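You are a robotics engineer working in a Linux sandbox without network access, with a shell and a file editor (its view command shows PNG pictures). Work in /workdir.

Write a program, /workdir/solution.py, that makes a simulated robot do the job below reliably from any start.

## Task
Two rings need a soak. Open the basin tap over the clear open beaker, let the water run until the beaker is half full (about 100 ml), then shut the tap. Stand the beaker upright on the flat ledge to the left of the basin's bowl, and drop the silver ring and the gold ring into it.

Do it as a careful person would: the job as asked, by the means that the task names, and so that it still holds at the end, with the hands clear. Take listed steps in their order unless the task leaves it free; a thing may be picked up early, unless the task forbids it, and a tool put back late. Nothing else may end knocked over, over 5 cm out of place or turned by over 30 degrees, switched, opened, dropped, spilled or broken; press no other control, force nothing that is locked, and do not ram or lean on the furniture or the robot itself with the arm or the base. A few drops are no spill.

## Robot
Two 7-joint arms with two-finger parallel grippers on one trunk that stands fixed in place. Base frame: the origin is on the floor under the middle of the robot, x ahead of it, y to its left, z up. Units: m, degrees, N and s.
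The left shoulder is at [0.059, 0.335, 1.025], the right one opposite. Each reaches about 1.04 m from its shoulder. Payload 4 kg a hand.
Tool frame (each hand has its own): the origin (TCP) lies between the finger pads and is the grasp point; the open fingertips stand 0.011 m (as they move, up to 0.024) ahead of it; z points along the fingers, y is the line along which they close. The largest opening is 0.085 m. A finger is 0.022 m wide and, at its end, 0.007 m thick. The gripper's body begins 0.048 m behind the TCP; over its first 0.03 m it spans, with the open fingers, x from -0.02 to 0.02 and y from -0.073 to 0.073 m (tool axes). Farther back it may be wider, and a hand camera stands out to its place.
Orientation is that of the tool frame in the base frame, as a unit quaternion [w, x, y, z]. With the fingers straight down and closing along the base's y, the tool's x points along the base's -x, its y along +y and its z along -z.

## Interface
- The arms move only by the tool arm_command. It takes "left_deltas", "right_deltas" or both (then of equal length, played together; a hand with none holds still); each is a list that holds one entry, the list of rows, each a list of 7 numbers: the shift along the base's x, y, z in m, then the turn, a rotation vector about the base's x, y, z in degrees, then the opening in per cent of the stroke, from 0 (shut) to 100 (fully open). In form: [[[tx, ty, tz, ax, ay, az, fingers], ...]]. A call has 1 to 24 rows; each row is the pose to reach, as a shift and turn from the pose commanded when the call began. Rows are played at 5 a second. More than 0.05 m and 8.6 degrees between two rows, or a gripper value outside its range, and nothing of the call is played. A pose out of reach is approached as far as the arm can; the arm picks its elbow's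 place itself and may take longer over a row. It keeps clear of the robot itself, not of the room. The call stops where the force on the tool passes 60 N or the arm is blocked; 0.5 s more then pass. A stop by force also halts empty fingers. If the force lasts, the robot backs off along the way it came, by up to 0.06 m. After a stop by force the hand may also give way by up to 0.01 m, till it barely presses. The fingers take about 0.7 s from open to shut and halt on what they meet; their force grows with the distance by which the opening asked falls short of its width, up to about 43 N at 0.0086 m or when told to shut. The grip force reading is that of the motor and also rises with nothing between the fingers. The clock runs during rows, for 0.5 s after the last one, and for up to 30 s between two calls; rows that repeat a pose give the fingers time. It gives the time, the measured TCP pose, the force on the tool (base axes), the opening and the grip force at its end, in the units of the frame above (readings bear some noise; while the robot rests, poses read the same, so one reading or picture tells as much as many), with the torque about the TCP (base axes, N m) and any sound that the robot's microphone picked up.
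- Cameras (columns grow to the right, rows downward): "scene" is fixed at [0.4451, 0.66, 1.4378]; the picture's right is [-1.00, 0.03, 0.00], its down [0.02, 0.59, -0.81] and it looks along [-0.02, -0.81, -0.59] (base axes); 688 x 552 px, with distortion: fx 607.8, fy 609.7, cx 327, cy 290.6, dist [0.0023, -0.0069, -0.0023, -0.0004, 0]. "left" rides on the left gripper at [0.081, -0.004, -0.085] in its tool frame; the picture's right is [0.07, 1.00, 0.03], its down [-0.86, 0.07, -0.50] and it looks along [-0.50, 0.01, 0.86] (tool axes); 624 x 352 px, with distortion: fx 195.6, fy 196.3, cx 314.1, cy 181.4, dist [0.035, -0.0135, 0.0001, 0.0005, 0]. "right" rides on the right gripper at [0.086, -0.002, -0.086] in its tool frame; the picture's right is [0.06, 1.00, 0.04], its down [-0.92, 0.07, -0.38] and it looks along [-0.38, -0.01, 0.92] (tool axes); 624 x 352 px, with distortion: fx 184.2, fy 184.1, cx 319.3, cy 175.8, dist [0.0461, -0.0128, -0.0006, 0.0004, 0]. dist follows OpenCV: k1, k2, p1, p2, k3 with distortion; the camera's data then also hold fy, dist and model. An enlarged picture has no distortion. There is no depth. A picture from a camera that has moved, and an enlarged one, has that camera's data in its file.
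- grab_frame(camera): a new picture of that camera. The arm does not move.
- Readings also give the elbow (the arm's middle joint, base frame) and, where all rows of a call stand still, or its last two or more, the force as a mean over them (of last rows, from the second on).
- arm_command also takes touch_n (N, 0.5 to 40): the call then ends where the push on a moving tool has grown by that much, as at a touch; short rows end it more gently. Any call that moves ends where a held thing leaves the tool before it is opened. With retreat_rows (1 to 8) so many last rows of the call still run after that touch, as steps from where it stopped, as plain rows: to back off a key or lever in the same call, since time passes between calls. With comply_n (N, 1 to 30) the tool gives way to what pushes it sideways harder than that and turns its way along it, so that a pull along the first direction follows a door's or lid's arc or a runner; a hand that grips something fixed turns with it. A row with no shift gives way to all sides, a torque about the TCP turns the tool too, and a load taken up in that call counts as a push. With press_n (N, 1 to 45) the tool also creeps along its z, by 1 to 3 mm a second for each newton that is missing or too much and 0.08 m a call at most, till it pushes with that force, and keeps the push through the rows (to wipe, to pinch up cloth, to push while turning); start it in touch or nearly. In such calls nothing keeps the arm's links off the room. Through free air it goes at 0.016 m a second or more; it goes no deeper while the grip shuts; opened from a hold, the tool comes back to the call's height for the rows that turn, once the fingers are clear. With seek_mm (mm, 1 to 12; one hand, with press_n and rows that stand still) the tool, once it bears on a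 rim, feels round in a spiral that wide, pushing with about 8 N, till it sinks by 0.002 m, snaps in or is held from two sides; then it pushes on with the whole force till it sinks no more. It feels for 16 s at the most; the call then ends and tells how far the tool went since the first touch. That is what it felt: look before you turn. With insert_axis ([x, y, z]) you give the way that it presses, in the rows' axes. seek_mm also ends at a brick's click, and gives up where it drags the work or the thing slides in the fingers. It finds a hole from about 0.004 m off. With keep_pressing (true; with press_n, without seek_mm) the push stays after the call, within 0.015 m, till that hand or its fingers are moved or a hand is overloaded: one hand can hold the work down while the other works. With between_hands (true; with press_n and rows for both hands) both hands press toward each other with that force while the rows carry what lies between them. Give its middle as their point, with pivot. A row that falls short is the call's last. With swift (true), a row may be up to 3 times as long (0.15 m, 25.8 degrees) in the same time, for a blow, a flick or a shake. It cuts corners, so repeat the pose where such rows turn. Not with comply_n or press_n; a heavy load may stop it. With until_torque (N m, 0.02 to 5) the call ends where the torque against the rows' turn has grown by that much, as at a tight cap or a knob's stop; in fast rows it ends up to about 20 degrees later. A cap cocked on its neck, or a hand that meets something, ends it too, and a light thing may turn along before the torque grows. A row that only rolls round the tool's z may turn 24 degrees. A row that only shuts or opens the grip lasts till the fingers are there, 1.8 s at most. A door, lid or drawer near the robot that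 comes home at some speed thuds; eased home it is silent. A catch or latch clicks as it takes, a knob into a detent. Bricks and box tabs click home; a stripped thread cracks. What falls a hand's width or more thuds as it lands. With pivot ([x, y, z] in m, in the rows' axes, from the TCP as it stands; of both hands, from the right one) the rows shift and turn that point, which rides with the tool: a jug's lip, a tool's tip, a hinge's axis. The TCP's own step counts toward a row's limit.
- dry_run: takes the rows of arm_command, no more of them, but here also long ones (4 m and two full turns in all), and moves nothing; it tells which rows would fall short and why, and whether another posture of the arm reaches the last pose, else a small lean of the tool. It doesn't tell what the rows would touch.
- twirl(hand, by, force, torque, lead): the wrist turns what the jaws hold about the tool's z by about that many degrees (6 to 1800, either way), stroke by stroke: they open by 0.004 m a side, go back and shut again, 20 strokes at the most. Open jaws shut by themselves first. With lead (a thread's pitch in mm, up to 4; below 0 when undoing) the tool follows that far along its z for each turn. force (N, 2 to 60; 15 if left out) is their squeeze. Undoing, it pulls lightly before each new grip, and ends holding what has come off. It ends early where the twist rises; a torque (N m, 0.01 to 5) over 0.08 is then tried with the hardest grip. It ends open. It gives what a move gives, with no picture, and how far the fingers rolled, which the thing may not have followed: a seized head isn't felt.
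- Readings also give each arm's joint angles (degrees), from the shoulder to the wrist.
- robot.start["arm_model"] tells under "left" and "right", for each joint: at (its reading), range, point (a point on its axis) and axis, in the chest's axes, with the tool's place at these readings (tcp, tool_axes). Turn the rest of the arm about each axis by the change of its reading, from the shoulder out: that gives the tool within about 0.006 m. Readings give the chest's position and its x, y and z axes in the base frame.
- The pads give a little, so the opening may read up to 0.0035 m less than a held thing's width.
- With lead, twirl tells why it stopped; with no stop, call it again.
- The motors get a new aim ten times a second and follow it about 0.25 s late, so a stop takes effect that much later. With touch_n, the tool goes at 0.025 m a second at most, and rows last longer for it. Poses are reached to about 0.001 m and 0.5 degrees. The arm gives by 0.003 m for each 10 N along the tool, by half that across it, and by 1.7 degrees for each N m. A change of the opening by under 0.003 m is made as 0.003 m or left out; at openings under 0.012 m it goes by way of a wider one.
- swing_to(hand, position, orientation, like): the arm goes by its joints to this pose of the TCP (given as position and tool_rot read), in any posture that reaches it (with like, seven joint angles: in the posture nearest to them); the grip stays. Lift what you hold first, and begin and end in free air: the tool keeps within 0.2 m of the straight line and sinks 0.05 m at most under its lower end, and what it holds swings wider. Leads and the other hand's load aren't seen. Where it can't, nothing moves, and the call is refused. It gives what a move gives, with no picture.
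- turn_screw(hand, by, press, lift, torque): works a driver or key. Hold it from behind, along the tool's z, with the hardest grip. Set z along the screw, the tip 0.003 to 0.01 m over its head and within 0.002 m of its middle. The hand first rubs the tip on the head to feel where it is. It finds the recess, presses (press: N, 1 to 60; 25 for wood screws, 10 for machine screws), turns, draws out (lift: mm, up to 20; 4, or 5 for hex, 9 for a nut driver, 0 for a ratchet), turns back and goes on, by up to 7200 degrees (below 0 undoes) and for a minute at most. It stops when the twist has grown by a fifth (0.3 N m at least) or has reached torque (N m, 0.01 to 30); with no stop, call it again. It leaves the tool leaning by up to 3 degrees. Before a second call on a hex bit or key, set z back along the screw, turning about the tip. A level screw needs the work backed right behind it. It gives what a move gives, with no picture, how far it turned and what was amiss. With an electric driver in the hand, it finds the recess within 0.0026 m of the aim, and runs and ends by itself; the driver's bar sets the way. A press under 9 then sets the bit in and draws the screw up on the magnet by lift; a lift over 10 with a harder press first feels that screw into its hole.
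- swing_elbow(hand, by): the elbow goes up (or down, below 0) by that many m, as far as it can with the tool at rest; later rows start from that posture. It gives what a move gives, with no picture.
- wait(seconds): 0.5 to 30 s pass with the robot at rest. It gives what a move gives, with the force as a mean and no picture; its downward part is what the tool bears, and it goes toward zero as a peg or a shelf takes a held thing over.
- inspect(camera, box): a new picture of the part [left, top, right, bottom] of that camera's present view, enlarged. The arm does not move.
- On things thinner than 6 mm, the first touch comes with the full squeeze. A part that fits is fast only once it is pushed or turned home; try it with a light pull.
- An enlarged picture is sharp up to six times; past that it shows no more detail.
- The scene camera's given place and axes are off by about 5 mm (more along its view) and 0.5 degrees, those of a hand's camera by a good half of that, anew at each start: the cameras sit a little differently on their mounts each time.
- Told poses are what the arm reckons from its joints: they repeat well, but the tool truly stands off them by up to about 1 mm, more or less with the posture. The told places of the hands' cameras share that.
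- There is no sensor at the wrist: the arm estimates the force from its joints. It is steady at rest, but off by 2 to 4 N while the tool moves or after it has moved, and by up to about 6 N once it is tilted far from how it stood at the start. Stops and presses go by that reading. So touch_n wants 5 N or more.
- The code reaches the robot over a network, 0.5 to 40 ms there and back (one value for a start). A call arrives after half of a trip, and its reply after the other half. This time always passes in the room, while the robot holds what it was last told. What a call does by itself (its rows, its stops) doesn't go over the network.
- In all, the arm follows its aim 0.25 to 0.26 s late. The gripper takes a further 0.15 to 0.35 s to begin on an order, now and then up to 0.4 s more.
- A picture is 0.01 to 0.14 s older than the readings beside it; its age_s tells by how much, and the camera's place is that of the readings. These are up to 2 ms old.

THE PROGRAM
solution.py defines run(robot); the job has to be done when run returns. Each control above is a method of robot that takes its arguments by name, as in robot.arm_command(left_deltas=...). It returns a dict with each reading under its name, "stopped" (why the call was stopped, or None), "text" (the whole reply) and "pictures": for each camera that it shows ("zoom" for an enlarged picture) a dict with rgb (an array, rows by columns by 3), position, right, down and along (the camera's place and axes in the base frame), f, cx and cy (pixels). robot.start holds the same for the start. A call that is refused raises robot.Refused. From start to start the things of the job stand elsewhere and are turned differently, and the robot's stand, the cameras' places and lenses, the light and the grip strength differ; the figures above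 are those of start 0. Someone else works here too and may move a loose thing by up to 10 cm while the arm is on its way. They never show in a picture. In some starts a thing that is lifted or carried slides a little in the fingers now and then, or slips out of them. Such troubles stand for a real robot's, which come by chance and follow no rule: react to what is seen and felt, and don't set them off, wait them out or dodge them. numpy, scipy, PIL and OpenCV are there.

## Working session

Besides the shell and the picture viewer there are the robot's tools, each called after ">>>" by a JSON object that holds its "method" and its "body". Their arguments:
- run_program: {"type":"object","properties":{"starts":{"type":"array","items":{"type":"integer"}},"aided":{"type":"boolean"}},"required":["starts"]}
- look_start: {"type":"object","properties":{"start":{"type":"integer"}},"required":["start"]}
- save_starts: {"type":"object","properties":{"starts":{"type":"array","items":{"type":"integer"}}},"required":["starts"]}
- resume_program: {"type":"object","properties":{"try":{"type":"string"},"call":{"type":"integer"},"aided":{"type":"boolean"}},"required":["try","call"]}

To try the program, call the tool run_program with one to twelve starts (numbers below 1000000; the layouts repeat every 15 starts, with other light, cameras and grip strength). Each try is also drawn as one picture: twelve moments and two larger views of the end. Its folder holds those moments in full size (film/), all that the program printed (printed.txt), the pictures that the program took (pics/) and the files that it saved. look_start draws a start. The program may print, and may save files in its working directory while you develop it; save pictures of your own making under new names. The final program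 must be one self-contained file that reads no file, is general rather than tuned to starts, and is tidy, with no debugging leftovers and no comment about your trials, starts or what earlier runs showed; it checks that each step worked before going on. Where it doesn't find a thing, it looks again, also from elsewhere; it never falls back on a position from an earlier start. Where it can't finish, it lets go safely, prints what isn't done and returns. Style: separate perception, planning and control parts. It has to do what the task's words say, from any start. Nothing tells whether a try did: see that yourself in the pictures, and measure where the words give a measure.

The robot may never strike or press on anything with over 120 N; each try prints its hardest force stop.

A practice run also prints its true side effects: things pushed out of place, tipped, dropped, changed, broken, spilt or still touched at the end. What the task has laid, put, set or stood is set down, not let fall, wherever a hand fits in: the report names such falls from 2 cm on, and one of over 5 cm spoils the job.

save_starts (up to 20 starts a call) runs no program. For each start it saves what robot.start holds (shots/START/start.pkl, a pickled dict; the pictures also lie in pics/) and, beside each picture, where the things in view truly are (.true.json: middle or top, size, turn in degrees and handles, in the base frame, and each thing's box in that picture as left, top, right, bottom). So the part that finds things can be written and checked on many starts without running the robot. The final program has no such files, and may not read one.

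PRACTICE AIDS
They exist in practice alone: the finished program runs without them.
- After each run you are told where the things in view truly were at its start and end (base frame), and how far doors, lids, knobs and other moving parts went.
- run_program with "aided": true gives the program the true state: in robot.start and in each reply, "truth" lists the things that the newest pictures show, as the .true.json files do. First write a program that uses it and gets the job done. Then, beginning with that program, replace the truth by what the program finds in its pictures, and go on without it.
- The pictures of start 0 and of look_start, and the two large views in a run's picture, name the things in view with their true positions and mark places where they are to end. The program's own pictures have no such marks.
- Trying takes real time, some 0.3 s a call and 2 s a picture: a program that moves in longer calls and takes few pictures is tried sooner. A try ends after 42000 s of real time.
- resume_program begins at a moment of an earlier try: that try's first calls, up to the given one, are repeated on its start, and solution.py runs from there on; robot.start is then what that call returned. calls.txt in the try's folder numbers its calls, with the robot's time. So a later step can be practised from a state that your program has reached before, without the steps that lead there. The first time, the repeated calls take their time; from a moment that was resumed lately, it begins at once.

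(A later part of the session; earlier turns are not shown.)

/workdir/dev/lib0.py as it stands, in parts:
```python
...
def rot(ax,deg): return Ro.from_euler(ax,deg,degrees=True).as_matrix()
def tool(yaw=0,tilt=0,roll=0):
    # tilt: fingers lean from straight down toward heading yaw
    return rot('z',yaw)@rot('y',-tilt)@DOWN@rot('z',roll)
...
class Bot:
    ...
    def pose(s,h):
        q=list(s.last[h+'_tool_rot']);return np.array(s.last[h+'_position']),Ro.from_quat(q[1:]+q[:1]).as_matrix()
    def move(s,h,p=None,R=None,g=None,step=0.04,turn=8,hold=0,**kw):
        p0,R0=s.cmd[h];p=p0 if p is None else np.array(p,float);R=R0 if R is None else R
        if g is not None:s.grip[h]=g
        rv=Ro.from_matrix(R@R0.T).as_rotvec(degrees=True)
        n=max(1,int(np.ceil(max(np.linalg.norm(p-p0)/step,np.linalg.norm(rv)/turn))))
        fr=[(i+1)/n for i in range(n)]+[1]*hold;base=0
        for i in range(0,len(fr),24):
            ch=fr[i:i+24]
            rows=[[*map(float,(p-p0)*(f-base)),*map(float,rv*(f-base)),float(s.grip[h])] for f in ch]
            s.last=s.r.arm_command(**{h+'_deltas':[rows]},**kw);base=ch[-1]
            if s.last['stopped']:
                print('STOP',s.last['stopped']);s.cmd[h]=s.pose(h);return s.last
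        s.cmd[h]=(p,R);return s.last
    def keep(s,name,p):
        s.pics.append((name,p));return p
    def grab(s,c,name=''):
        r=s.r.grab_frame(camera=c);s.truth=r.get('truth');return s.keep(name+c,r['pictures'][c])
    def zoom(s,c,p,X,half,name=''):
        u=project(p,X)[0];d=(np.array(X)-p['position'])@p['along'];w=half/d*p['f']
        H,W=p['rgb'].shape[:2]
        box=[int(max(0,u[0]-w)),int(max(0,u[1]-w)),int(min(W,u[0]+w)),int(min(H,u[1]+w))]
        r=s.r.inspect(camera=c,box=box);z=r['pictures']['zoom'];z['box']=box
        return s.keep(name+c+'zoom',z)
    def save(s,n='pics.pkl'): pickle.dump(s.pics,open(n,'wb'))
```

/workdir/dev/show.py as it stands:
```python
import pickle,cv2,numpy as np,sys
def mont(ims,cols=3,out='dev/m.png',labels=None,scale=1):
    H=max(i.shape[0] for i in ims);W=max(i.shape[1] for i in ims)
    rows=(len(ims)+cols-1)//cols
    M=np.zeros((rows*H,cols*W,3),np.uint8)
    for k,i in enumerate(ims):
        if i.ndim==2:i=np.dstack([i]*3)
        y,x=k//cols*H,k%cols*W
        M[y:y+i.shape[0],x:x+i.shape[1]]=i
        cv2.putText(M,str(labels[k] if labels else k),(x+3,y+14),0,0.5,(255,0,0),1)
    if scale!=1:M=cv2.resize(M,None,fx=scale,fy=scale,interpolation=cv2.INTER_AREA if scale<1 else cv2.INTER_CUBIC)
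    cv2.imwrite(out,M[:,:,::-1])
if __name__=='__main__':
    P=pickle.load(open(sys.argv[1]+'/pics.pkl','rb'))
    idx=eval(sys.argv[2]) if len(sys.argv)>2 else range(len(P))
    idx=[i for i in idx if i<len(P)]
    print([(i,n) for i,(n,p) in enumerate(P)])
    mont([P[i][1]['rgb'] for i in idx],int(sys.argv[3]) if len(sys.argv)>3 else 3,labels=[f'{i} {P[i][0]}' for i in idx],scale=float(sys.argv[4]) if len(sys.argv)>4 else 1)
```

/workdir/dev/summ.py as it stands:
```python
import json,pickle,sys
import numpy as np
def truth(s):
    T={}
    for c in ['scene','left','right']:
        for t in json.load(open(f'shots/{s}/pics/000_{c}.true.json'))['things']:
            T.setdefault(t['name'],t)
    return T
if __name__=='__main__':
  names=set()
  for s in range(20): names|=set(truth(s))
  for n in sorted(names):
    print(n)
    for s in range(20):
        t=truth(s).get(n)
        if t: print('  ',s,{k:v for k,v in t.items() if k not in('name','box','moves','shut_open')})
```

View /workdir/dev/m.png

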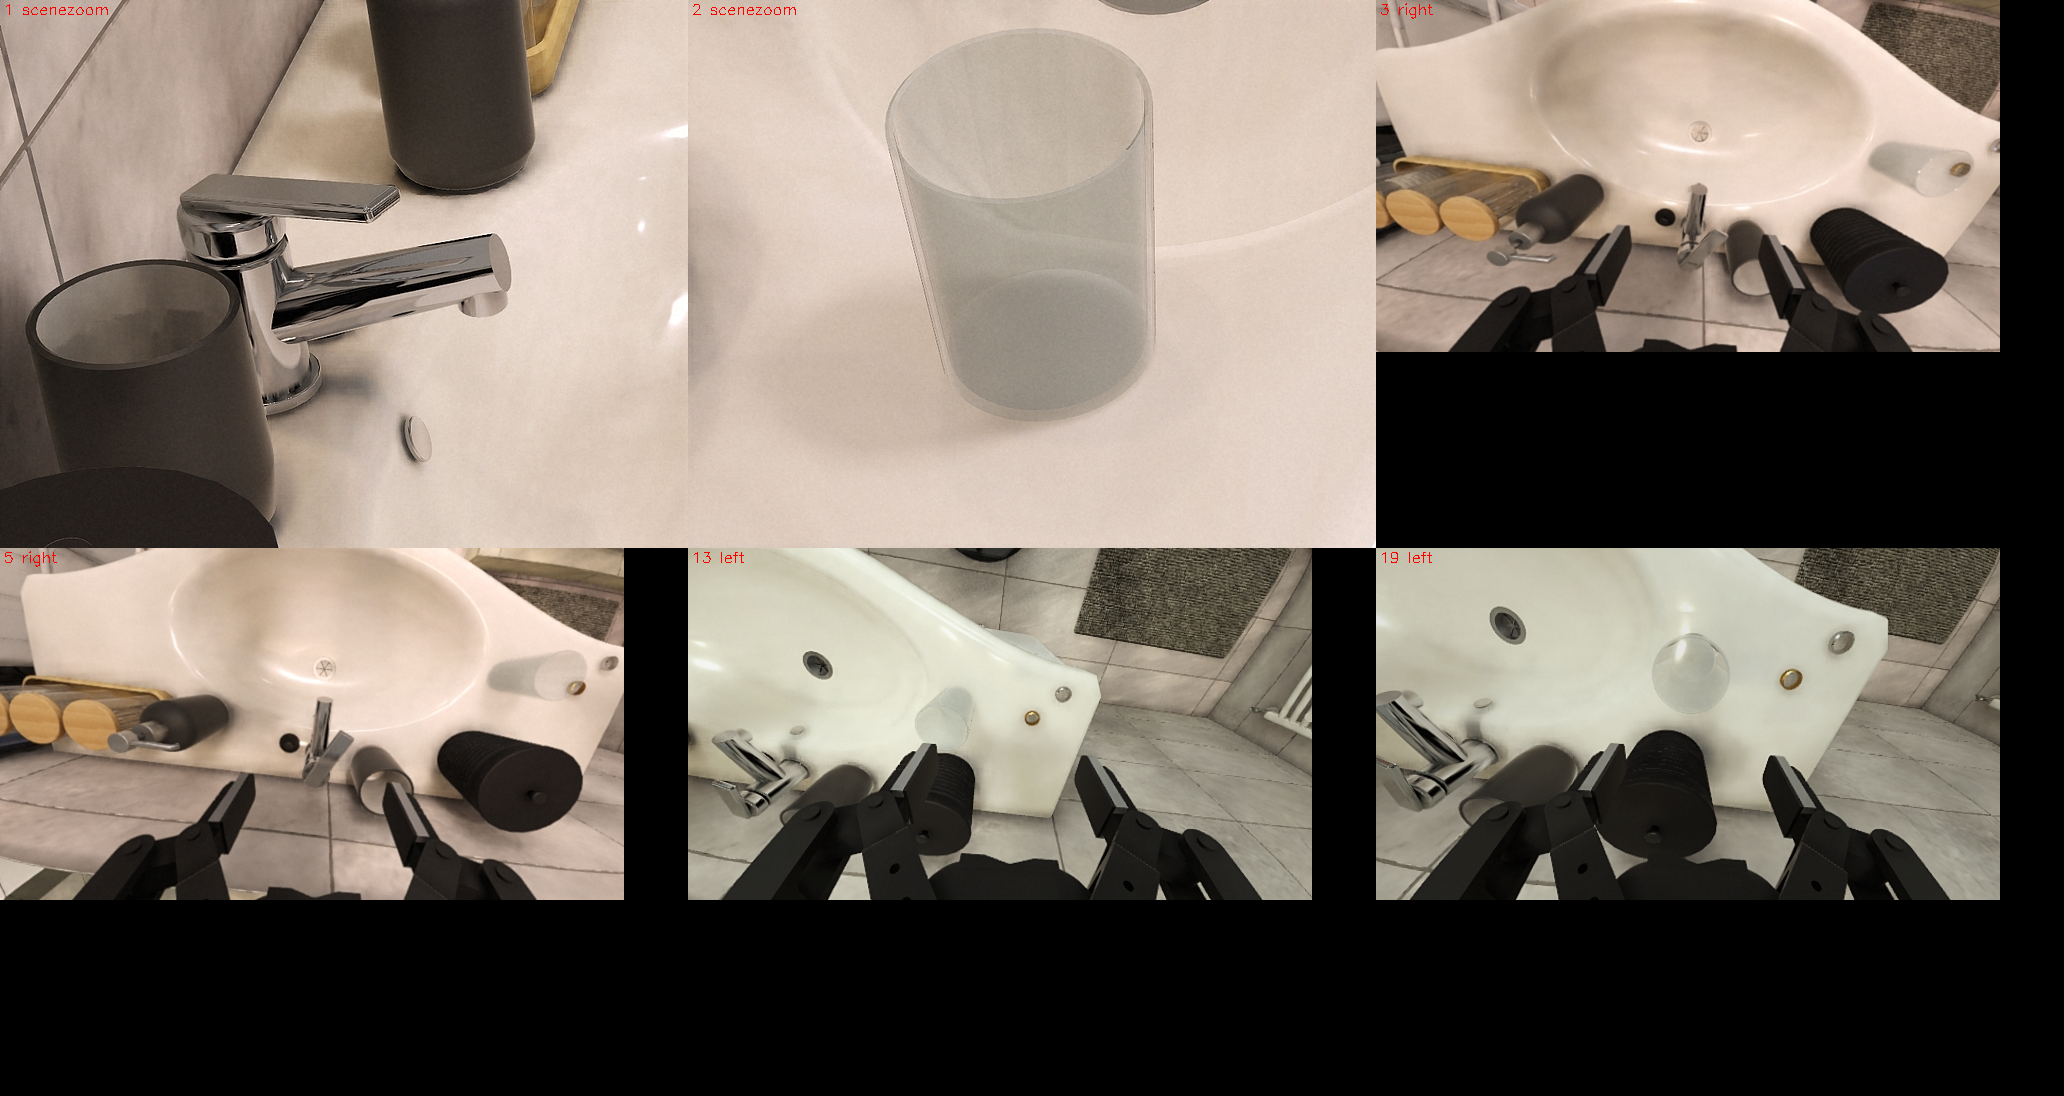

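```bash
cd /workdir && cat dev/lib0.py > solution.py; cat >> solution.py <<'E'
def st(r,h): print(h,r['time_s'],r[h+'_position'],r[h+'_ft_force'],r.get(h+'_mean force'),r[h+'_gripper_width'],r[h+'_grasp_force'],r[h+'_joint angles'],r['stopped'],[l for l in r['text'].split('\n') if not l.startswith(('left','right','chest','time'))])
def run(robot):
    b=Bot(robot)
    O=np.array([0.715,-0.265,0.827]);RB=rot('z',-3.5);bk=np.array([0.551,0.053,0.827])
    W=lambda *x:O+RB@np.array(x)
    try:
        st(b.move('left',[0.45,0.2,1.1],tool(60,0,0),turn=8),'left')
        print(b.last['text'])
        R=tool(-45,70,180);g=bk+[0,0,0.052]
        q=Ro.from_matrix(R).as_quat()
        pre=g-R[:,2]*0.10
        r=robot.swing_to(hand='left',position=list(map(float,pre+[0,0,0.12])),orientation=[float(q[3]),*map(float,q[:3])]);b.last=r;b.cmd['left']=b.pose('left');st(r,'left')
        st(b.move('left',pre,R),'left')
        p=b.grab('left');b.zoom('left',p,bk+[0,0,.04],0.07)
        st(b.move('left',g,R,step=0.015),'left')
        p=b.grab('left')
        st(b.move('left',g=(0.060-0.004)/0.085*100,hold=2),'left')
        st(b.move('left',g+[0,0,0.025],step=0.01),'left')
        p=b.grab('left');p=b.grab('scene');b.zoom('scene',p,g-R[:,2]*0.06,0.16)
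        p=b.grab('right');b.zoom('right',p,g-R[:,2]*0.06,0.16)
        st(b.move('left',W(-0.19,0.075,0.077),step=0.025),'left')
        st(b.move('left',W(-0.19,0.075,0.003),step=0.02),'left')
        p=b.grab('left');b.zoom('left',p,W(-0.1,0,0.06),0.07)
        st(b.move('left',W(-0.113,0.003,0.003),step=0.015),'left')
        p=b.grab('left');b.zoom('left',p,W(-0.113,0.003,-0.005),0.06)
        p=b.grab('scene');b.zoom('scene',p,W(-0.1,0,0.06),0.16)
        p=b.grab('right');b.zoom('right',p,W(-0.1,0,0.06),0.16)
    finally: b.save()
E
sed -i "s/st(b.move('left',\[0.45,0.2,1.1\],tool(60,0,0),turn=8),'left')/st(b.move('right',[0.5,-0.4,1.1],tool(20,0,0)),'right');st(b.move('left',[0.45,0.2,1.1],tool(60,0,0),turn=8),'left')/" solution.py
```

```text
(no output)
```

>>> {"method": "run_program", "body": {"starts": [0], "aided": true}}

```text
start 0: the program ran to its end; ended at 26 s after 26 calls; force stops 0; side effects: basin tap lever is still touched; picture: runs/003_start0/film.png
truly, at the start (base frame, m): refill beaker middle [0.551, 0.053, 0.867], turned 6.0 degrees; basin left ledge top [0.569, 0.147, 0.827], turned -94.0 degrees; silver ring middle [0.521, 0.214, 0.831], turned -87.0 degrees; gold ring middle [0.565, 0.174, 0.831], turned -87.0 degrees; basin tap middle [0.685, -0.249, 0.932], turned to -0.0 degrees (shut 0.0, open 28.0); black tub lid middle [0.706, 0.027, 0.943], turned -94.0 degrees; basin tap heat control middle [0.715, -0.265, 0.913], turned to -24.0 degrees (shut -45.0, open 45.0); tooth mug middle [0.73, -0.159, 0.88], turned -111.0 degrees; hanging caddy middle [0.77, 0.389, 1.21], turned -94.0 degrees; ribbed black tub middle [0.706, 0.027, 0.881], turned -94.0 degrees; soap dispenser pump middle [0.649,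 -0.463, 0.989], slid to -0.0 (shut 0.0, open 0.013)
truly, at the end (base frame, m): refill beaker middle [0.551, 0.053, 0.867], turned 6.0 degrees; basin left ledge top [0.569, 0.147, 0.827], turned -94.0 degrees; silver ring middle [0.521, 0.214, 0.831], turned -87.0 degrees; gold ring middle [0.565, 0.174, 0.831], turned -87.0 degrees; basin tap middle [0.685, -0.249, 0.932], turned to 0.1 degrees (shut 0.0, open 28.0); basin tap heat control middle [0.715, -0.265, 0.913], turned to -24.0 degrees (shut -45.0, open 45.0); basin plug middle [0.698, -0.322, 0.838], turned -51.0 degrees; tooth mug middle [0.73, -0.159, 0.88], turned -111.0 degrees; soap dispenser pump middle [0.649, -0.463, 0.989], slid to -0.0 (shut 0.0, open 0.013); soap dispenser middle [0.648, -0.475, 0.898], turned 175.0 degrees; black tub lid middle [0.706, 0.027, 0.943], turned -94.0 degrees; cotton bud jar lid middle [0.654, -0.586, 0.923], turned -94.0 degrees; ribbed black tub middle [0.706, 0.027, 0.881], turned -94.0 degrees; cotton bud middle [0.639, -0.576, 0.874], turned -94.0 degrees; cotton bud middle [0.636, -0.588, 0.874], turned -94.0 degrees; cotton bud middle [0.642, -0.599, 0.874], turned -94.0 degrees
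truly, parts that move: basin tap turns from 0 (shut) to 28 (open) degrees: -0 at the start, -0 to 0.1 on the way, 0.1 at the end; basin tap heat control turns from -45 (shut) to 45 (open) degrees: -24 at the start, -24 to -24 on the way, -24 at the end; soap dispenser pump slides from 0 (shut) to 13 (open) mm: -0 at the start, -0 to -0 on the way, -0 at the end
right 3.1 [0.4995, -0.3985, 1.0998] [0.7, -0.8, -0.7] None 0.0852 0.0 [-49.5, 38.7, -83.2, 73.3, 38.9, 98.6, 175.2] None []
left 5.2 [0.4495, 0.2002, 1.1004] [-1.7, -1.1, -1.4] None 0.0852 0.0 [-4.2, 15.9, -30.6, 80.2, 7.7, 86.1, 94.1] None []
time_s: 5.2
left_position: [0.4495, 0.2002, 1.1004]
left_tool_rot: [-0.002, -0.5, 0.866, -0.001]
left_ft_force: [-1.7, -1.1, -1.4]
left_ft_torque: [0.02, -0.32, -0.01]
left_gripper_width: 0.0852
left_grasp_force: 0.0
left_joint angles: [-4.2, 15.9, -30.6, 80.2, 7.7, 86.1, 94.1]
left_elbow: [0.171, 0.345, 1.4298]
right_position: [0.4995, -0.3979, 1.1]
right_tool_rot: [0.002, -0.173, 0.985, 0.0]
right_ft_force: [0.7, -0.4, 0.0]
right_ft_torque: [0.15, 0.06, 0.0]
right_gripper_width: 0.0852
right_grasp_force: 0.1
right_joint angles: [-49.5, 38.7, -83.2, 73.3, 38.9, 98.6, 175.2]
right_elbow: [0.219, -0.5331, 1.357]
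left joints allow a turn about the tool's z of: [130.0, -280.0]
chest position: [0.0002, 0.0001, 1.0248]
chest axes: [[1.0, 0.0, 0.0], [0.0, 1.0, 0.0], [0.0, 0.0, 1.0]]
left 12.6 [0.4847, 0.1194, 1.0335] [0.0, -0.2, 0.7] None 0.0852 0.1 [19.1, 14.8, 21.8, 145.0, -124.8, 60.9, 158.2] None []
left 14.5 [0.4857, 0.1194, 1.0111] [0.8, 0.1, 1.2] None 0.0852 0.1 [-17.1, 21.2, -23.0, 145.1, -136.1, 52.9, 175.2] None []
left 16.5 [0.5522, 0.0528, 0.9764] [-1.5, -0.7, 0.8] None 0.0852 0.1 [10.3, 30.7, -4.6, 134.2, -145.6, 55.7, 173.1] None []
left 18.1 [0.552, 0.0527, 0.9768] [-0.9, 0.7, 2.4] [-0.86, 0.72, 2.54] 0.0564 0.1 [10.3, 30.7, -4.6, 134.2, -145.7, 55.7, 173.1] None []
left 19.2 [0.5518, 0.0533, 1.0022] [0.3, -0.3, 2.6] None 0.0564 0.1 [12.8, 25.9, -1.2, 133.2, -142.3, 52.2, 167.1] None []
left 21.9 [0.5314, -0.1782, 1.0021] [-1.2, 1.8, 0.3] None 0.0564 0.0 [73.1, 37.3, 35.3, 114.6, -166.9, 38.6, 150.8] None []
left 23.3 [0.5314, -0.1781, 0.9284] [1.4, -0.2, 1.7] None 0.0564 0.1 [78.2, 51.4, 44.2, 116.6, -167.9, 51.1, 140.5] None []
left 25.5 [0.6041, -0.2551, 0.9282] [1.7, -0.8, 1.3] None 0.0564 0.1 [72.2, 56.9, 40.9, 94.7, -164.1, 36.9, 135.2] None []
```

```bash
cd /workdir && cat > dev/kin.py <<'E'
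import sys;sys.path.insert(0,'dev')
from lib0 import *
class Arm:
    def __init__(s,start,h):
        m=start['arm_model'][h];C=np.array(start['chest position']);A=np.array(start['chest axes'])
        s.at=np.array(m['at']);s.rng=np.array(m['range']);s.pt=C+np.array(m['point'])@A;s.ax=np.array(m['axis'])@A
        s.ax/=np.linalg.norm(s.ax,axis=1)[:,None]
        s.tcp=C+np.array(m['tcp'])@A;s.R=(np.array(m['tool_axes'])@A).T
    def fk(s,q):
        R=np.eye(3);t=np.zeros(3);pts=[];axs=[]
        Ms=Ro.from_rotvec(s.ax*np.radians(q-s.at)[:,None]).as_matrix()
        for p,a,M in zip(s.pt,s.ax,Ms):
            pts.append(R@p+t);axs.append(R@a)
            t=t+R@(p-M@p);R=R@M
        return R@s.tcp+t,R@s.R,np.array(pts),np.array(axs)
    def ik(s,p,R,q):
        q=np.array(q,float)
        for i in range(80):
            p1,R1,pts,axs=s.fk(q)
            e=np.r_[p-p1,0.3*Ro.from_matrix(R@R1.T).as_rotvec()]
            if np.linalg.norm(e)<3e-4:return q,True
            J=np.vstack([np.cross(axs,p1-pts).T,0.3*axs.T])
            d=np.degrees(J.T@np.linalg.solve(J@J.T+1e-4*np.eye(6),e))
            q=np.clip(q+d*min(1,15/np.abs(d).max()),s.rng[:,0],s.rng[:,1])
        return q,False
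if __name__=='__main__':
    from summ import truth
    np.set_printoptions(precision=0,suppress=True,linewidth=200)
    d=pickle.load(open(f'shots/0/start.pkl','rb'));a=Arm(d,'left')
    print(a.fk(np.array([19.1, 14.8, 21.8, 145.0, -124.8, 60.9, 158.2]))[0]*1000)
    for s in range(20):
        d=pickle.load(open(f'shots/{s}/start.pkl','rb'));print(s,d['left_joint angles'],d['right_joint angles'])
    for s in [0,3,9,13]:
      d=pickle.load(open(f'shots/{s}/start.pkl','rb'));a=Arm(d,'left');T=truth(s);L=T['basin left ledge'];yaw=L['yaw']+90
      O=np.array(L['top'])+rot('z',yaw)@[0.172,-0.401,0]
      for head,tilt in[(-45,70),(-70,70),(-45,55),(-20,50)]:
        R=tool(head+yaw,tilt,180);g=np.array(T['refill beaker']['centre'])+[0,0,0.012]
        q=[0,30,0,130,40,-50,-20];o=[]
        for p in[g-R[:,2]*0.08,g,O+rot('z',yaw)@[-0.113,0,0]]:
            q,ok=a.ik(p,R,q);o+=[q,ok]
        print(s,head,tilt,*o)
E
python3 dev/kin.py; python3 dev/show.py runs/003_start0 "[0,5,7,13,15,12]"
```

```text
[ 485.  120. 1034.]
0 [-13.9, 11.1, -41.3, 81.1, 7.3, 90.4, 153.2] [7.0, 17.7, -29.5, 70.6, 8.7, 93.8, 145.3]
1 [43.4, -1.3, 15.2, 78.8, 0.3, 102.5, 151.8] [36.8, 11.4, -2.1, 67.8, 0.4, 100.7, 141.2]
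2 [58.0, -2.2, 29.2, 77.7, 1.2, 104.2, 151.5] [38.7, 12.2, -1.2, 73.3, 0.2, 94.5, 140.2]
3 [33.5, -5.7, 8.8, 79.4, 0.9, 106.1, 155.7] [36.8, 12.0, -3.0, 69.1, 0.6, 98.9, 140.4]
4 [99.9, -19.6, 67.4, 91.5, 18.2, 95.9, 148.3] [37.1, 13.7, -4.8, 68.5, 1.2, 97.9, 138.4]
5 [-5.4, 9.5, -30.0, 77.9, 4.7, 93.9, 156.0] [30.4, 3.5, -0.9, 72.2, 0.0, 104.3, 148.7]
6 [9.8, 16.9, -24.5, 73.5, 6.9, 91.0, 146.7] [-12.7, 13.8, -44.7, 79.2, 9.7, 90.9, 149.0]
7 [33.7, 1.4, 3.7, 77.7, -0.1, 100.9, 150.1] [-28.6, 11.5, -57.6, 74.5, 9.8, 99.0, 153.2]
8 [48.2, -2.0, 19.9, 79.0, 0.7, 102.9, 151.9] [38.8, 13.0, -0.7, 63.1, 0.2, 103.9, 140.6]
9 [126.5, -34.6, 83.2, 84.7, 34.7, 98.2, 140.9] [36.4, 10.2, -1.8, 77.0, 0.4, 92.7, 141.5]
10 [32.0, 2.2, 1.9, 73.7, -0.1, 104.2, 149.9] [34.9, 8.4, -1.4, 72.7, 0.2, 98.9, 143.7]
11 [26.6, 4.4, -5.9, 72.2, 0.4, 103.6, 147.6] [34.8, 12.0, -5.3, 66.4, 1.2, 101.5, 140.3]
12 [-53.7, 32.4, -90.5, 87.3, 32.4, 92.4, 144.7] [2.5, 18.3, -34.3, 79.4, 10.3, 85.3, 143.7]
13 [-3.7, 16.1, -38.0, 80.0, 9.8, 87.2, 146.3] [30.3, 1.8, 0.8, 72.6, 0.1, 105.8, 150.5]
14 [9.6, -0.5, 0.9, 80.9, 0.0, 99.6, 171.3] [40.4, 12.9, 0.1, 76.5, 0.0, 90.6, 139.7]
15 [3.4, 14.7, -28.9, 72.1, 7.1, 94.9, 149.1] [34.4, 7.3, -0.8, 72.4, 0.1, 100.3, 144.8]
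16 [-38.6, 10.3, -64.3, 83.2, 9.3, 92.2, 155.1] [36.9, 10.8, -1.2, 68.4, 0.2, 100.9, 142.0]
17 [28.6, 1.1, -0.4, 73.5, -0.1, 105.4, 151.0] [4.3, 18.0, -33.3, 70.1, 9.8, 94.6, 144.5]
18 [119.5, -30.4, 67.3, 88.0, 28.7, 103.0, 131.6] [41.8, 15.2, -0.3, 79.6, 0.1, 85.2, 137.9]
19 [26.2, 26.1, 63.7, 75.3, -23.4, 92.2, -146.0] [15.9, 21.3, -23.4, 71.9, 8.3, 88.4, 141.9]
0 -45 70 [  1.  45.   1. 144.  47. -76.   6.] True [  9.  49.  -2. 133.  38. -71.   3.] True [ 42.  63.  -8.  92.   2. -45.   7.] True
0 -70 70 [-12.  47.  -2. 116.  92. -68. -18.] True [ -4.  52.  -6. 113.  82. -63. -15.] True [ 25.  67. -15.  81.  59. -39. -20.] True
0 -45 55 [  5.  27.  -3. 136.  53. -42. -17.] True [ 12.  37.  -3. 128.  41. -42. -10.] True [ 47.  57.   1.  86.   8. -18.  -7.] True
0 -20 50 [ 42.  20.   9. 137. -13. -27.   3.] True [ 38.  33.   7. 129.  -8. -32.  -1.] True [ 80.  67.  48.  76. -56.  10.   5.] True
3 -45 70 [-18.  47.   5. 145.  59. -81.  12.] False [ -8.  51.  -1. 140.  45. -77.   9.] True [ 31.  61. -15. 113.  -4. -63.  14.] True
3 -70 70 [-25.  46.   4. 120.  97. -74. -14.] True [-17.  51.  -0. 119.  86. -69. -11.] True [ 17.  62. -13. 105.  44. -52.  -1.] True
3 -45 55 [ -9.  25.   4. 142.  61. -49. -15.] True [ -1.  36.   2. 136.  47. -50.  -8.] True [ 42.  50.   1. 108.  -2. -33.  -0.] True
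3 -20 50 [ 27.  17.   7. 145.  -5. -33.  -1.] False [ 24.  31.   6. 139.  -2. -40.  -4.] True [ 71.  54.  29.  98. -61. -12.  18.] True
9 -45 70 [-14.  51.  -7. 145.  42. -86.  24.] False [ -5.  55. -13. 145.  30. -81.  20.] False [ 31.  65. -22.  97. -10. -53.  24.] True
9 -70 70 [-20.  45.   4. 130.  88. -73.  -5.] True [-11.  50.  -1. 127.  75. -69.  -2.] True [ 23.  65. -13.  91.  42. -44.  -8.] True
9 -45 55 [ -1.  24.  -1. 145.  42. -49.  -6.] False [  7.  36.  -3. 140.  30. -51.  -0.] True [ 46.  56.   2.  92. -11. -22.   5.] True
9 -20 50 [ 43.  18.   7. 145. -28. -34.   7.] False [ 37.  32.   6. 139. -17. -40.  -1.] True [ 84.  74.  65.  80. -72.  19.   5.] True
13 -45 70 [  7.  43.  -2. 131.  44. -65.  -3.] True [ 13.  49.  -4. 120.  38. -60.  -5.] True [ 44.  66.  -5.  77.   6. -34.   1.] True
13 -70 70 [ -7.  49.  -5. 105.  91. -64. -28.] True [  1.  54.  -8. 100.  84. -58. -27.] True [ 29.  72. -14.  64.  74. -34. -39.] True
13 -45 55 [  8.  30.  -7. 123.  56. -33. -25.] True [ 15.  40.  -6. 114.  47. -32. -19.] True [ 46.  62.  -2.  69.  21.  -7. -17.] True
13 -20 50 [ 45.  25.  12. 124.  -9. -18.  -0.] True [ 40.  37.   9. 115.  -6. -21.  -3.] True [ 75.  72.  50.  58. -41.  20. -13.] True
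[(0, 'left'), (1, 'leftzoom'), (2, 'left'), (3, 'left'), (4, 'scene'), (5, 'scenezoom'), (6, 'right'), (7, 'rightzoom'), (8, 'left'), (9, 'leftzoom'), (10, 'left'), (11, 'leftzoom'), (12, 'scene'), (13, 'scenezoom'), (14, 'right'), (15, 'rightzoom')]
```

View /workdir/dev/m.png

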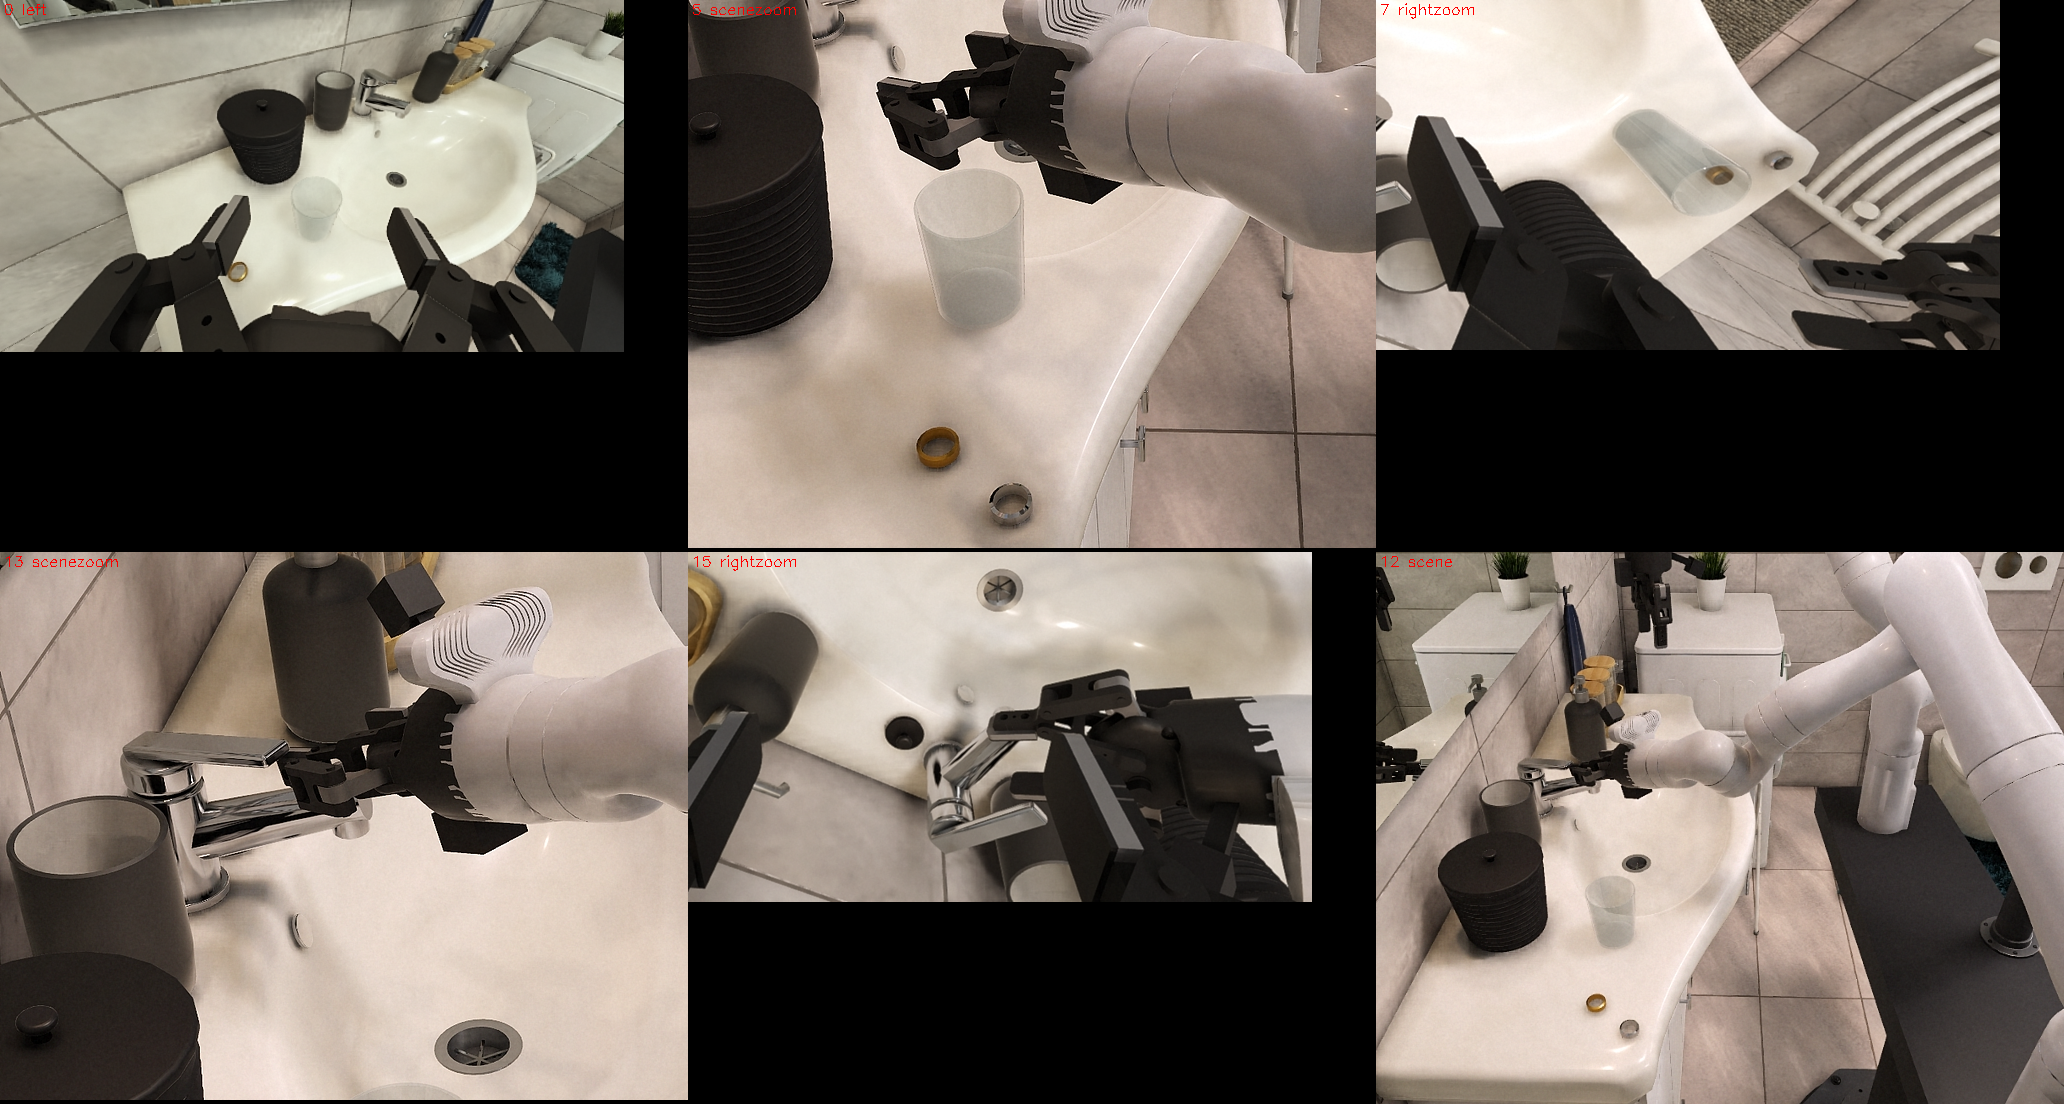

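```bash
cd /workdir && cat > dev/k2.py <<'E'
import sys;sys.path.insert(0,'dev')
from kin import *
from summ import truth
np.set_printoptions(precision=0,suppress=True,linewidth=200)
for s in [0,3,7,4,13]:
  d=pickle.load(open(f'shots/{s}/start.pkl','rb'));a=Arm(d,'right');al=Arm(d,'left');T=truth(s);L=T['basin left ledge'];yaw=L['yaw']+90
  O=np.array(L['top'])+rot('z',yaw)@[0.172,-0.401,0]
  for head,tilt in[(40,70),(20,70),(60,70),(40,78)]:
    R=tool(head+yaw,tilt,180);g=np.array(T['refill beaker']['centre'])+[0,0,0.012]
    q=[10,55,0,110,0,-55,0];o=[]
    for p in[g-R[:,2]*0.08,g,O+rot('z',yaw)@[-0.113,0,0]]:
        q,ok=a.ik(p,R,q);o+=[q,ok]
    print(s,head,tilt,*o)
  for t in[0,15,30]:print('   lever',al.ik(O+rot('z',yaw)@[-0.065,0.03,0.11],tool(yaw-24,t,0),[40,40,0,50,0,80,150]))
  print('   high',a.ik(np.array([0.5,-0.15,1.05]),tool(45,70,180),[10,55,0,110,0,-55,0]))
E
python3 dev/k2.py
```

```text
0 40 70 [ 32.  46. -11. 142.  -7. -78.   7.] True [ 32.  50. -10. 128.  -5. -68.   8.] True [-11.  59.  10. 129.  52. -81.   1.] True
0 20 70 [ 53.  46. -15. 132. -50. -75.  10.] True [ 47.  51. -11. 121. -42. -69.  13.] True [  7.  62.  11. 139.  17. -92.  -4.] True
0 60 70 [ 10.  45.  -7. 135.  40. -67.   3.] True [ 17.  50.  -8. 123.  33. -61.   2.] True [-20.  59.   6. 112.  82. -73. -11.] True
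0 40 78 [ 32.  58. -11. 143.  -4. -99.   8.] True [ 31.  58. -11. 129.  -3. -84.   9.] True [ -6.  67.  17. 128.  51. -99.   1.] True
   lever (array([ 37.,  95.,  20.,   2., -26., 117., 143.]), False)
   lever (array([ 41.,  84.,  23.,   2., -22., 116., 154.]), False)
   lever (array([ 48.,  57.,   2.,  41.,  10.,  53., 157.]), True)
   high (array([-14.,  13.,  -8., 140.,  63., -53., -25.]), True)
3 40 70 [ 38.  46. -12. 128.  -5. -64.  10.] True [ 39.  53. -11. 113.  -4. -56.  11.] True [  1.  59.   2. 129.  44. -77.   5.] True
3 20 70 [ 56.  48. -13. 119. -46. -66.  18.] True [ 52.  54. -11. 107. -41. -60.  21.] True [ 20.  61.   3. 137.   8. -88.  -1.] True
3 60 70 [ 19.  47. -12. 120.  40. -54.  -2.] True [ 25.  54. -13. 108.  36. -49.  -3.] True [-10.  59.  -2. 113.  77. -67.  -8.] True
3 40 78 [ 37.  56. -13. 129.  -2. -82.  10.] True [ 38.  59. -12. 114.  -2. -70.  11.] True [  4.  67.   8. 128.  45. -93.   4.] True
   lever (array([ 36.,  75.,  12.,   2., -12., 111., 162.]), False)
   lever (array([ 39.,  50.,   1.,  51.,   5.,  65., 159.]), True)
   lever (array([ 44.,  42.,   6.,  74.,  12.,  37., 150.]), True)
   high (array([-14.,  13.,  -8., 140.,  63., -53., -25.]), True)
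7 40 70 [ 24.  48. -14. 145.  -0. -87.  11.] False [ 24.  51. -14. 135.  -0. -76.  12.] True [-18.  59.   6. 125.  58. -76.  -0.] True
7 20 70 [ 50.  47. -17. 141. -47. -83.   4.] True [ 44.  51. -13. 130. -37. -76.   8.] True [  2.  61.  13. 137.  24. -90.  -4.] True
7 60 70 [  5.  45.  -4. 139.  48. -71.   5.] True [ 13.  50.  -6. 129.  39. -66.   3.] True [-22.  60.   7. 107.  86. -75. -15.] True
7 40 78 [  23.   63.  -14.  145.    5. -110.   15.] False [ 23.  60. -15. 136.   3. -92.  14.] True [-14.  66.  13. 123.  57. -93.   1.] True
   lever (array([ 37.,  98.,  21.,   2., -26., 117., 138.]), False)
   lever (array([ 40.,  88.,  24.,   2., -24., 117., 147.]), False)
   lever (array([ 49.,  64.,   2.,  27.,   9.,  61., 156.]), True)
   high (array([-14.,  13.,  -8., 140.,  63., -53., -25.]), True)
4 40 70 [ 33.  47. -10. 118.   1. -54.   8.] True [ 35.  54. -10. 103.   1. -47.   8.] True [ -5.  58.  -3. 115.  49. -63.  -4.] True
4 20 70 [ 52.  48.  -9. 112. -41. -58.  20.] True [ 49.  55.  -7.  99. -39. -51.  22.] True [ 11.  58.   1. 124.  13. -72.  -1.] True
4 60 70 [ 14.  50. -14. 109.  47. -47.  -9.] True [ 20.  57. -15.  96.  44. -41. -10.] True [-14.  62.  -7.  97.  85. -60. -22.] True
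4 40 78 [ 33.  54. -10. 120.   3. -72.   8.] True [ 34.  59. -10. 105.   3. -61.   8.] True [ -1.  64.   4. 114.  48. -80.  -4.] True
   lever (array([ 28.,  91.,  22.,   2., -27., 117., 147.]), False)
   lever (array([ 36.,  75.,  11.,   2.,  -7.,  95., 164.]), False)
   lever (array([ 39.,  52.,   3.,  52.,   8.,  48., 158.]), True)
   high (array([-14.,  13.,  -8., 140.,  63., -53., -25.]), True)
13 40 70 [ 22.  43.  -7. 140.   5. -72.   5.] True [ 23.  49.  -7. 126.   4. -64.   5.] True [-18.  57.   8. 122.  58. -75.  -6.] True
13 20 70 [ 44.  43. -10. 133. -40. -72.   8.] True [ 39.  49.  -8. 122. -34. -65.  11.] True [ -3.  58.  10. 134.  24. -84.  -4.] True
13 60 70 [  1.  44.  -6. 129.  50. -62.  -4.] True [  8.  50.  -8. 118.  43. -57.  -4.] True [-26.  59.   4. 103.  88. -72. -19.] True
13 40 78 [ 22.  55.  -7. 141.   7. -93.   8.] True [ 23.  56.  -7. 127.   6. -79.   6.] True [-14.  64.  15. 121.  56. -91.  -4.] True
   lever (array([ 37., 102.,  20.,   2., -26., 117., 136.]), False)
   lever (array([ 39.,  93.,  24.,   2., -24., 117., 144.]), False)
   lever (array([ 46.,  79.,  26.,   2., -17.,  82., 160.]), False)
   high (array([-14.,  13.,  -8., 140.,  63., -53., -25.]), True)
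```

```bash
cd /workdir && python3 - <<'E'
s=open('dev/lib0.py').read()
s=s.replace("""        s.cmd[h]=(p,R);return s.last
""","""        s.cmd[h]=(p,R)
        if np.linalg.norm(s.pose(h)[0]-p)>0.008: print(s.last['text']);raise RuntimeError('short')
        return s.last
    def swing(s,h,p,R,like):
        q=Ro.from_matrix(R).as_quat()
        s.last=s.r.swing_to(hand=h,position=list(map(float,p)),orientation=[float(q[3]),*map(float,q[:3])],like=list(map(float,like)));s.cmd[h]=(np.array(p),R)
        if np.linalg.norm(s.pose(h)[0]-p)>0.008: print(s.last['text']);raise RuntimeError('short')
        return s.last
""")
s+='''
def st(r,h): print(h,r['time_s'],r[h+'_position'],r[h+'_ft_force'],r.get(h+'_mean force'),r[h+'_gripper_width'],r[h+'_grasp_force'],np.round(r[h+'_joint angles']).astype(int),r['stopped'],[l for l in r['text'].split('\\n') if not l.startswith(('left','right','chest','time'))])
def tr(b,*names):
    for t in b.truth or []:
        if t['name'] in names: print('   ',{k:v for k,v in t.items() if k not in('box','size','axis','pivot','moves','shut_open','handles')})
'''
open('dev/lib0.py','w').write(s)
E
cat dev/lib0.py > solution.py; cat >> solution.py <<'E'
def run(robot):
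    b=Bot(robot)
    O=np.array([0.715,-0.265,0.827]);RB=rot('z',-3.5);bk=np.array([0.551,0.053,0.827])
    W=lambda *x:O+RB@np.array(x)
    try:
        st(b.move('left',[0.42,0.3,1.1],tool(0,0,0)),'left')
        R=tool(45,70,180);g=bk+[0,0,0.052]
        pre=g-R[:,2]*0.08
        st(b.swing('right',[0.52,-0.12,1.05],R,[-10,20,-8,135,55,-53,-20]),'right')
        p=b.grab('right')
        st(b.move('right',pre,R),'right')
        p=b.grab('right');b.zoom('right',p,bk+[0,0,.04],0.06)
        st(b.move('right',g,R,step=0.015),'right')
        p=b.grab('right')
        st(b.move('right',g=(0.060-0.004)/0.085*100,hold=2),'right')
        st(b.move('right',g+[0,0,0.02],step=0.01),'right')
        p=b.grab('right');tr(b,'refill beaker');p=b.grab('scene');b.zoom('scene',p,g-R[:,2]*0.06,0.16)
        st(b.move('right',W(-0.20,0.10,0.072),step=0.025),'right')
        st(b.move('right',W(-0.19,0.0,0.002),tool(55,70,180),step=0.02),'right')
        p=b.grab('right');b.zoom('right',p,W(-0.1,0,0.06),0.07)
        st(b.move('right',W(-0.113,0.0,0.002),R,step=0.015),'right')
        p=b.grab('right');tr(b,'refill beaker');b.zoom('right',p,W(-0.113,0.0,-0.005),0.05)
        RL=tool(-27.5,40,0);lev=W(-0.07*np.cos(np.radians(24)),0.07*np.sin(np.radians(24)),0.109)
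        st(b.move('left',lev-RL[:,2]*0.10,RL,g=60),'left')
        p=b.grab('left');b.zoom('left',p,lev,0.07)
        st(b.move('left',lev-RL[:,2]*0.012,RL,step=0.012),'left')
        p=b.grab('left');b.zoom('left',p,lev,0.04);tr(b,'basin tap','basin tap heat control')
        p=b.grab('right')
        p=b.grab('scene');b.zoom('scene',p,W(-0.1,0,0.06),0.16)
    finally: b.save()
E
```

```text
(no output)
```

>>> {"method": "run_program", "body": {"starts": [0], "aided": true}}

```text
start 0: the program ran to its end; ended at 29 s after 29 calls; force stops 0; side effects: refill beaker is still touched; picture: runs/004_start0/film.png
truly, at the start (base frame, m): refill beaker middle [0.551, 0.053, 0.867], turned 6.0 degrees; basin left ledge top [0.569, 0.147, 0.827], turned -94.0 degrees; silver ring middle [0.521, 0.214, 0.831], turned -87.0 degrees; gold ring middle [0.565, 0.174, 0.831], turned -87.0 degrees; basin tap middle [0.685, -0.249, 0.932], turned to -0.0 degrees (shut 0.0, open 28.0); black tub lid middle [0.706, 0.027, 0.943], turned -94.0 degrees; basin tap heat control middle [0.715, -0.265, 0.913], turned to -24.0 degrees (shut -45.0, open 45.0); tooth mug middle [0.73, -0.159, 0.88], turned -111.0 degrees; hanging caddy middle [0.77, 0.389, 1.21], turned -94.0 degrees; ribbed black tub middle [0.706, 0.027, 0.881], turned -94.0 degrees; soap dispenser pump middle [0.649, -0.463, 0.989], slid to -0.0 (shut 0.0, open 0.013)
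truly, at the end (base frame, m): refill beaker middle [0.603, -0.258, 0.817], turned 6.0 degrees; basin left ledge top [0.569, 0.147, 0.827], turned -94.0 degrees; silver ring middle [0.521, 0.214, 0.831], turned -87.0 degrees; gold ring middle [0.565, 0.174, 0.831], turned -87.0 degrees; basin tap middle [0.685, -0.249, 0.932], turned to -0.0 degrees (shut 0.0, open 28.0); basin tap heat control middle [0.715, -0.265, 0.913], turned to -24.0 degrees (shut -45.0, open 45.0); basin plug middle [0.698, -0.322, 0.838], turned -51.0 degrees; tooth mug middle [0.73, -0.159, 0.88], turned -111.0 degrees; soap dispenser middle [0.648, -0.475, 0.898], turned 175.0 degrees; soap dispenser pump middle [0.649, -0.463, 0.989], slid to -0.0 (shut 0.0, open 0.013); black tub lid middle [0.706, 0.027, 0.943], turned -94.0 degrees; ribbed black tub middle [0.706, 0.027, 0.881], turned -94.0 degrees; cotton bud jar middle [0.654, -0.586, 0.876], turned -94.0 degrees; cotton bud jar lid middle [0.654, -0.586, 0.923], turned -94.0 degrees; bamboo tray middle [0.649, -0.664, 0.841], turned -94.0 degrees; hair tie jar middle [0.649, -0.664, 0.876], turned -94.0 degrees
truly, parts that move: basin tap turns from 0 (shut) to 28 (open) degrees: -0 at the start, -0 to -0 on the way, -0 at the end; basin tap heat control turns from -45 (shut) to 45 (open) degrees: -24 at the start, -24 to -24 on the way, -24 at the end; soap dispenser pump slides from 0 (shut) to 13 (open) mm: -0 at the start, -0 to -0 on the way, -0 at the end
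left 1.3 [0.4202, 0.3006, 1.1001] [-0.7, -1.9, -0.2] None 0.0852 0.0 [-26   9 -36  88   5  84 170] None []
right 11.0 [0.5201, -0.1203, 1.0501] [-1.4, -2.7, 0.8] None 0.0852 0.1 [ -9  15 -11 137  56 -49 -23] None []
right 12.8 [0.498, -0.0002, 0.9057] [-0.7, -4.0, 2.5] None 0.0852 0.0 [ 20  45 -11 141  14 -73   9] None []
right 14.6 [0.5511, 0.0531, 0.8787] [-2.4, -2.8, 2.0] None 0.0852 0.1 [ 23  50 -11 127  12 -65   8] None []
right 16.1 [0.5511, 0.0529, 0.879] [-2.5, -2.7, 2.7] [-2.53, -2.84, 2.41] 0.0612 17.6 [ 23  50 -11 127  12 -65   8] None []
right 17.3 [0.5511, 0.053, 0.8994] [-0.5, -2.1, -0.5] None 0.0612 17.5 [ 23  47 -12 128  11 -62   8] None []
    {'name': 'refill beaker', 'centre': [0.551, 0.053, 0.888], 'yaw': 6.0, 'tilt': 0, 'foot_top_z': [0.848, 0.928]}
right 19.7 [0.521, -0.1533, 0.8991] [-2.9, -1.5, 1.0] None 0.0612 17.7 [ -7  46   0 142  50 -75   7] None []
right 21.7 [0.5255, -0.2532, 0.8286] [-1.5, -2.3, 0.6] None 0.0612 16.9 [-23  58   8 126  81 -77   2] None []
right 23.5 [0.6019, -0.2576, 0.8285] [-2.5, -2.5, 0.0] None 0.0612 17.1 [-19  58   4 121  67 -73  -3] None []
    {'name': 'refill beaker', 'centre': [0.602, -0.258, 0.817], 'yaw': 6.0, 'tilt': 0, 'foot_top_z': [0.777, 0.857]}
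left 27.0 [0.596, -0.2032, 1.0128] [0.8, 1.2, 0.5] None 0.0512 0.2 [ 36  43 -30  67  53  46 126] None []
left 29.2 [0.6456, -0.2292, 0.9447] [-1.1, -0.4, -1.0] None 0.0512 0.0 [ 38  54 -27  58  56  42 127] None []
    {'name': 'basin tap', 'centre': [0.685, -0.249, 0.932], 'now': -0.0}
    {'name': 'basin tap heat control', 'centre': [0.715, -0.265, 0.913], 'now': -24.0}
```

```bash
cd /workdir && python3 dev/show.py runs/004_start0 "[0,2,4,7,9,10,11,12,14,13,15,17]" 3 0.9
```

```text
[(0, 'right'), (1, 'right'), (2, 'rightzoom'), (3, 'right'), (4, 'right'), (5, 'scene'), (6, 'scenezoom'), (7, 'right'), (8, 'rightzoom'), (9, 'right'), (10, 'rightzoom'), (11, 'left'), (12, 'leftzoom'), (13, 'left'), (14, 'leftzoom'), (15, 'right'), (16, 'scene'), (17, 'scenezoom')]
```

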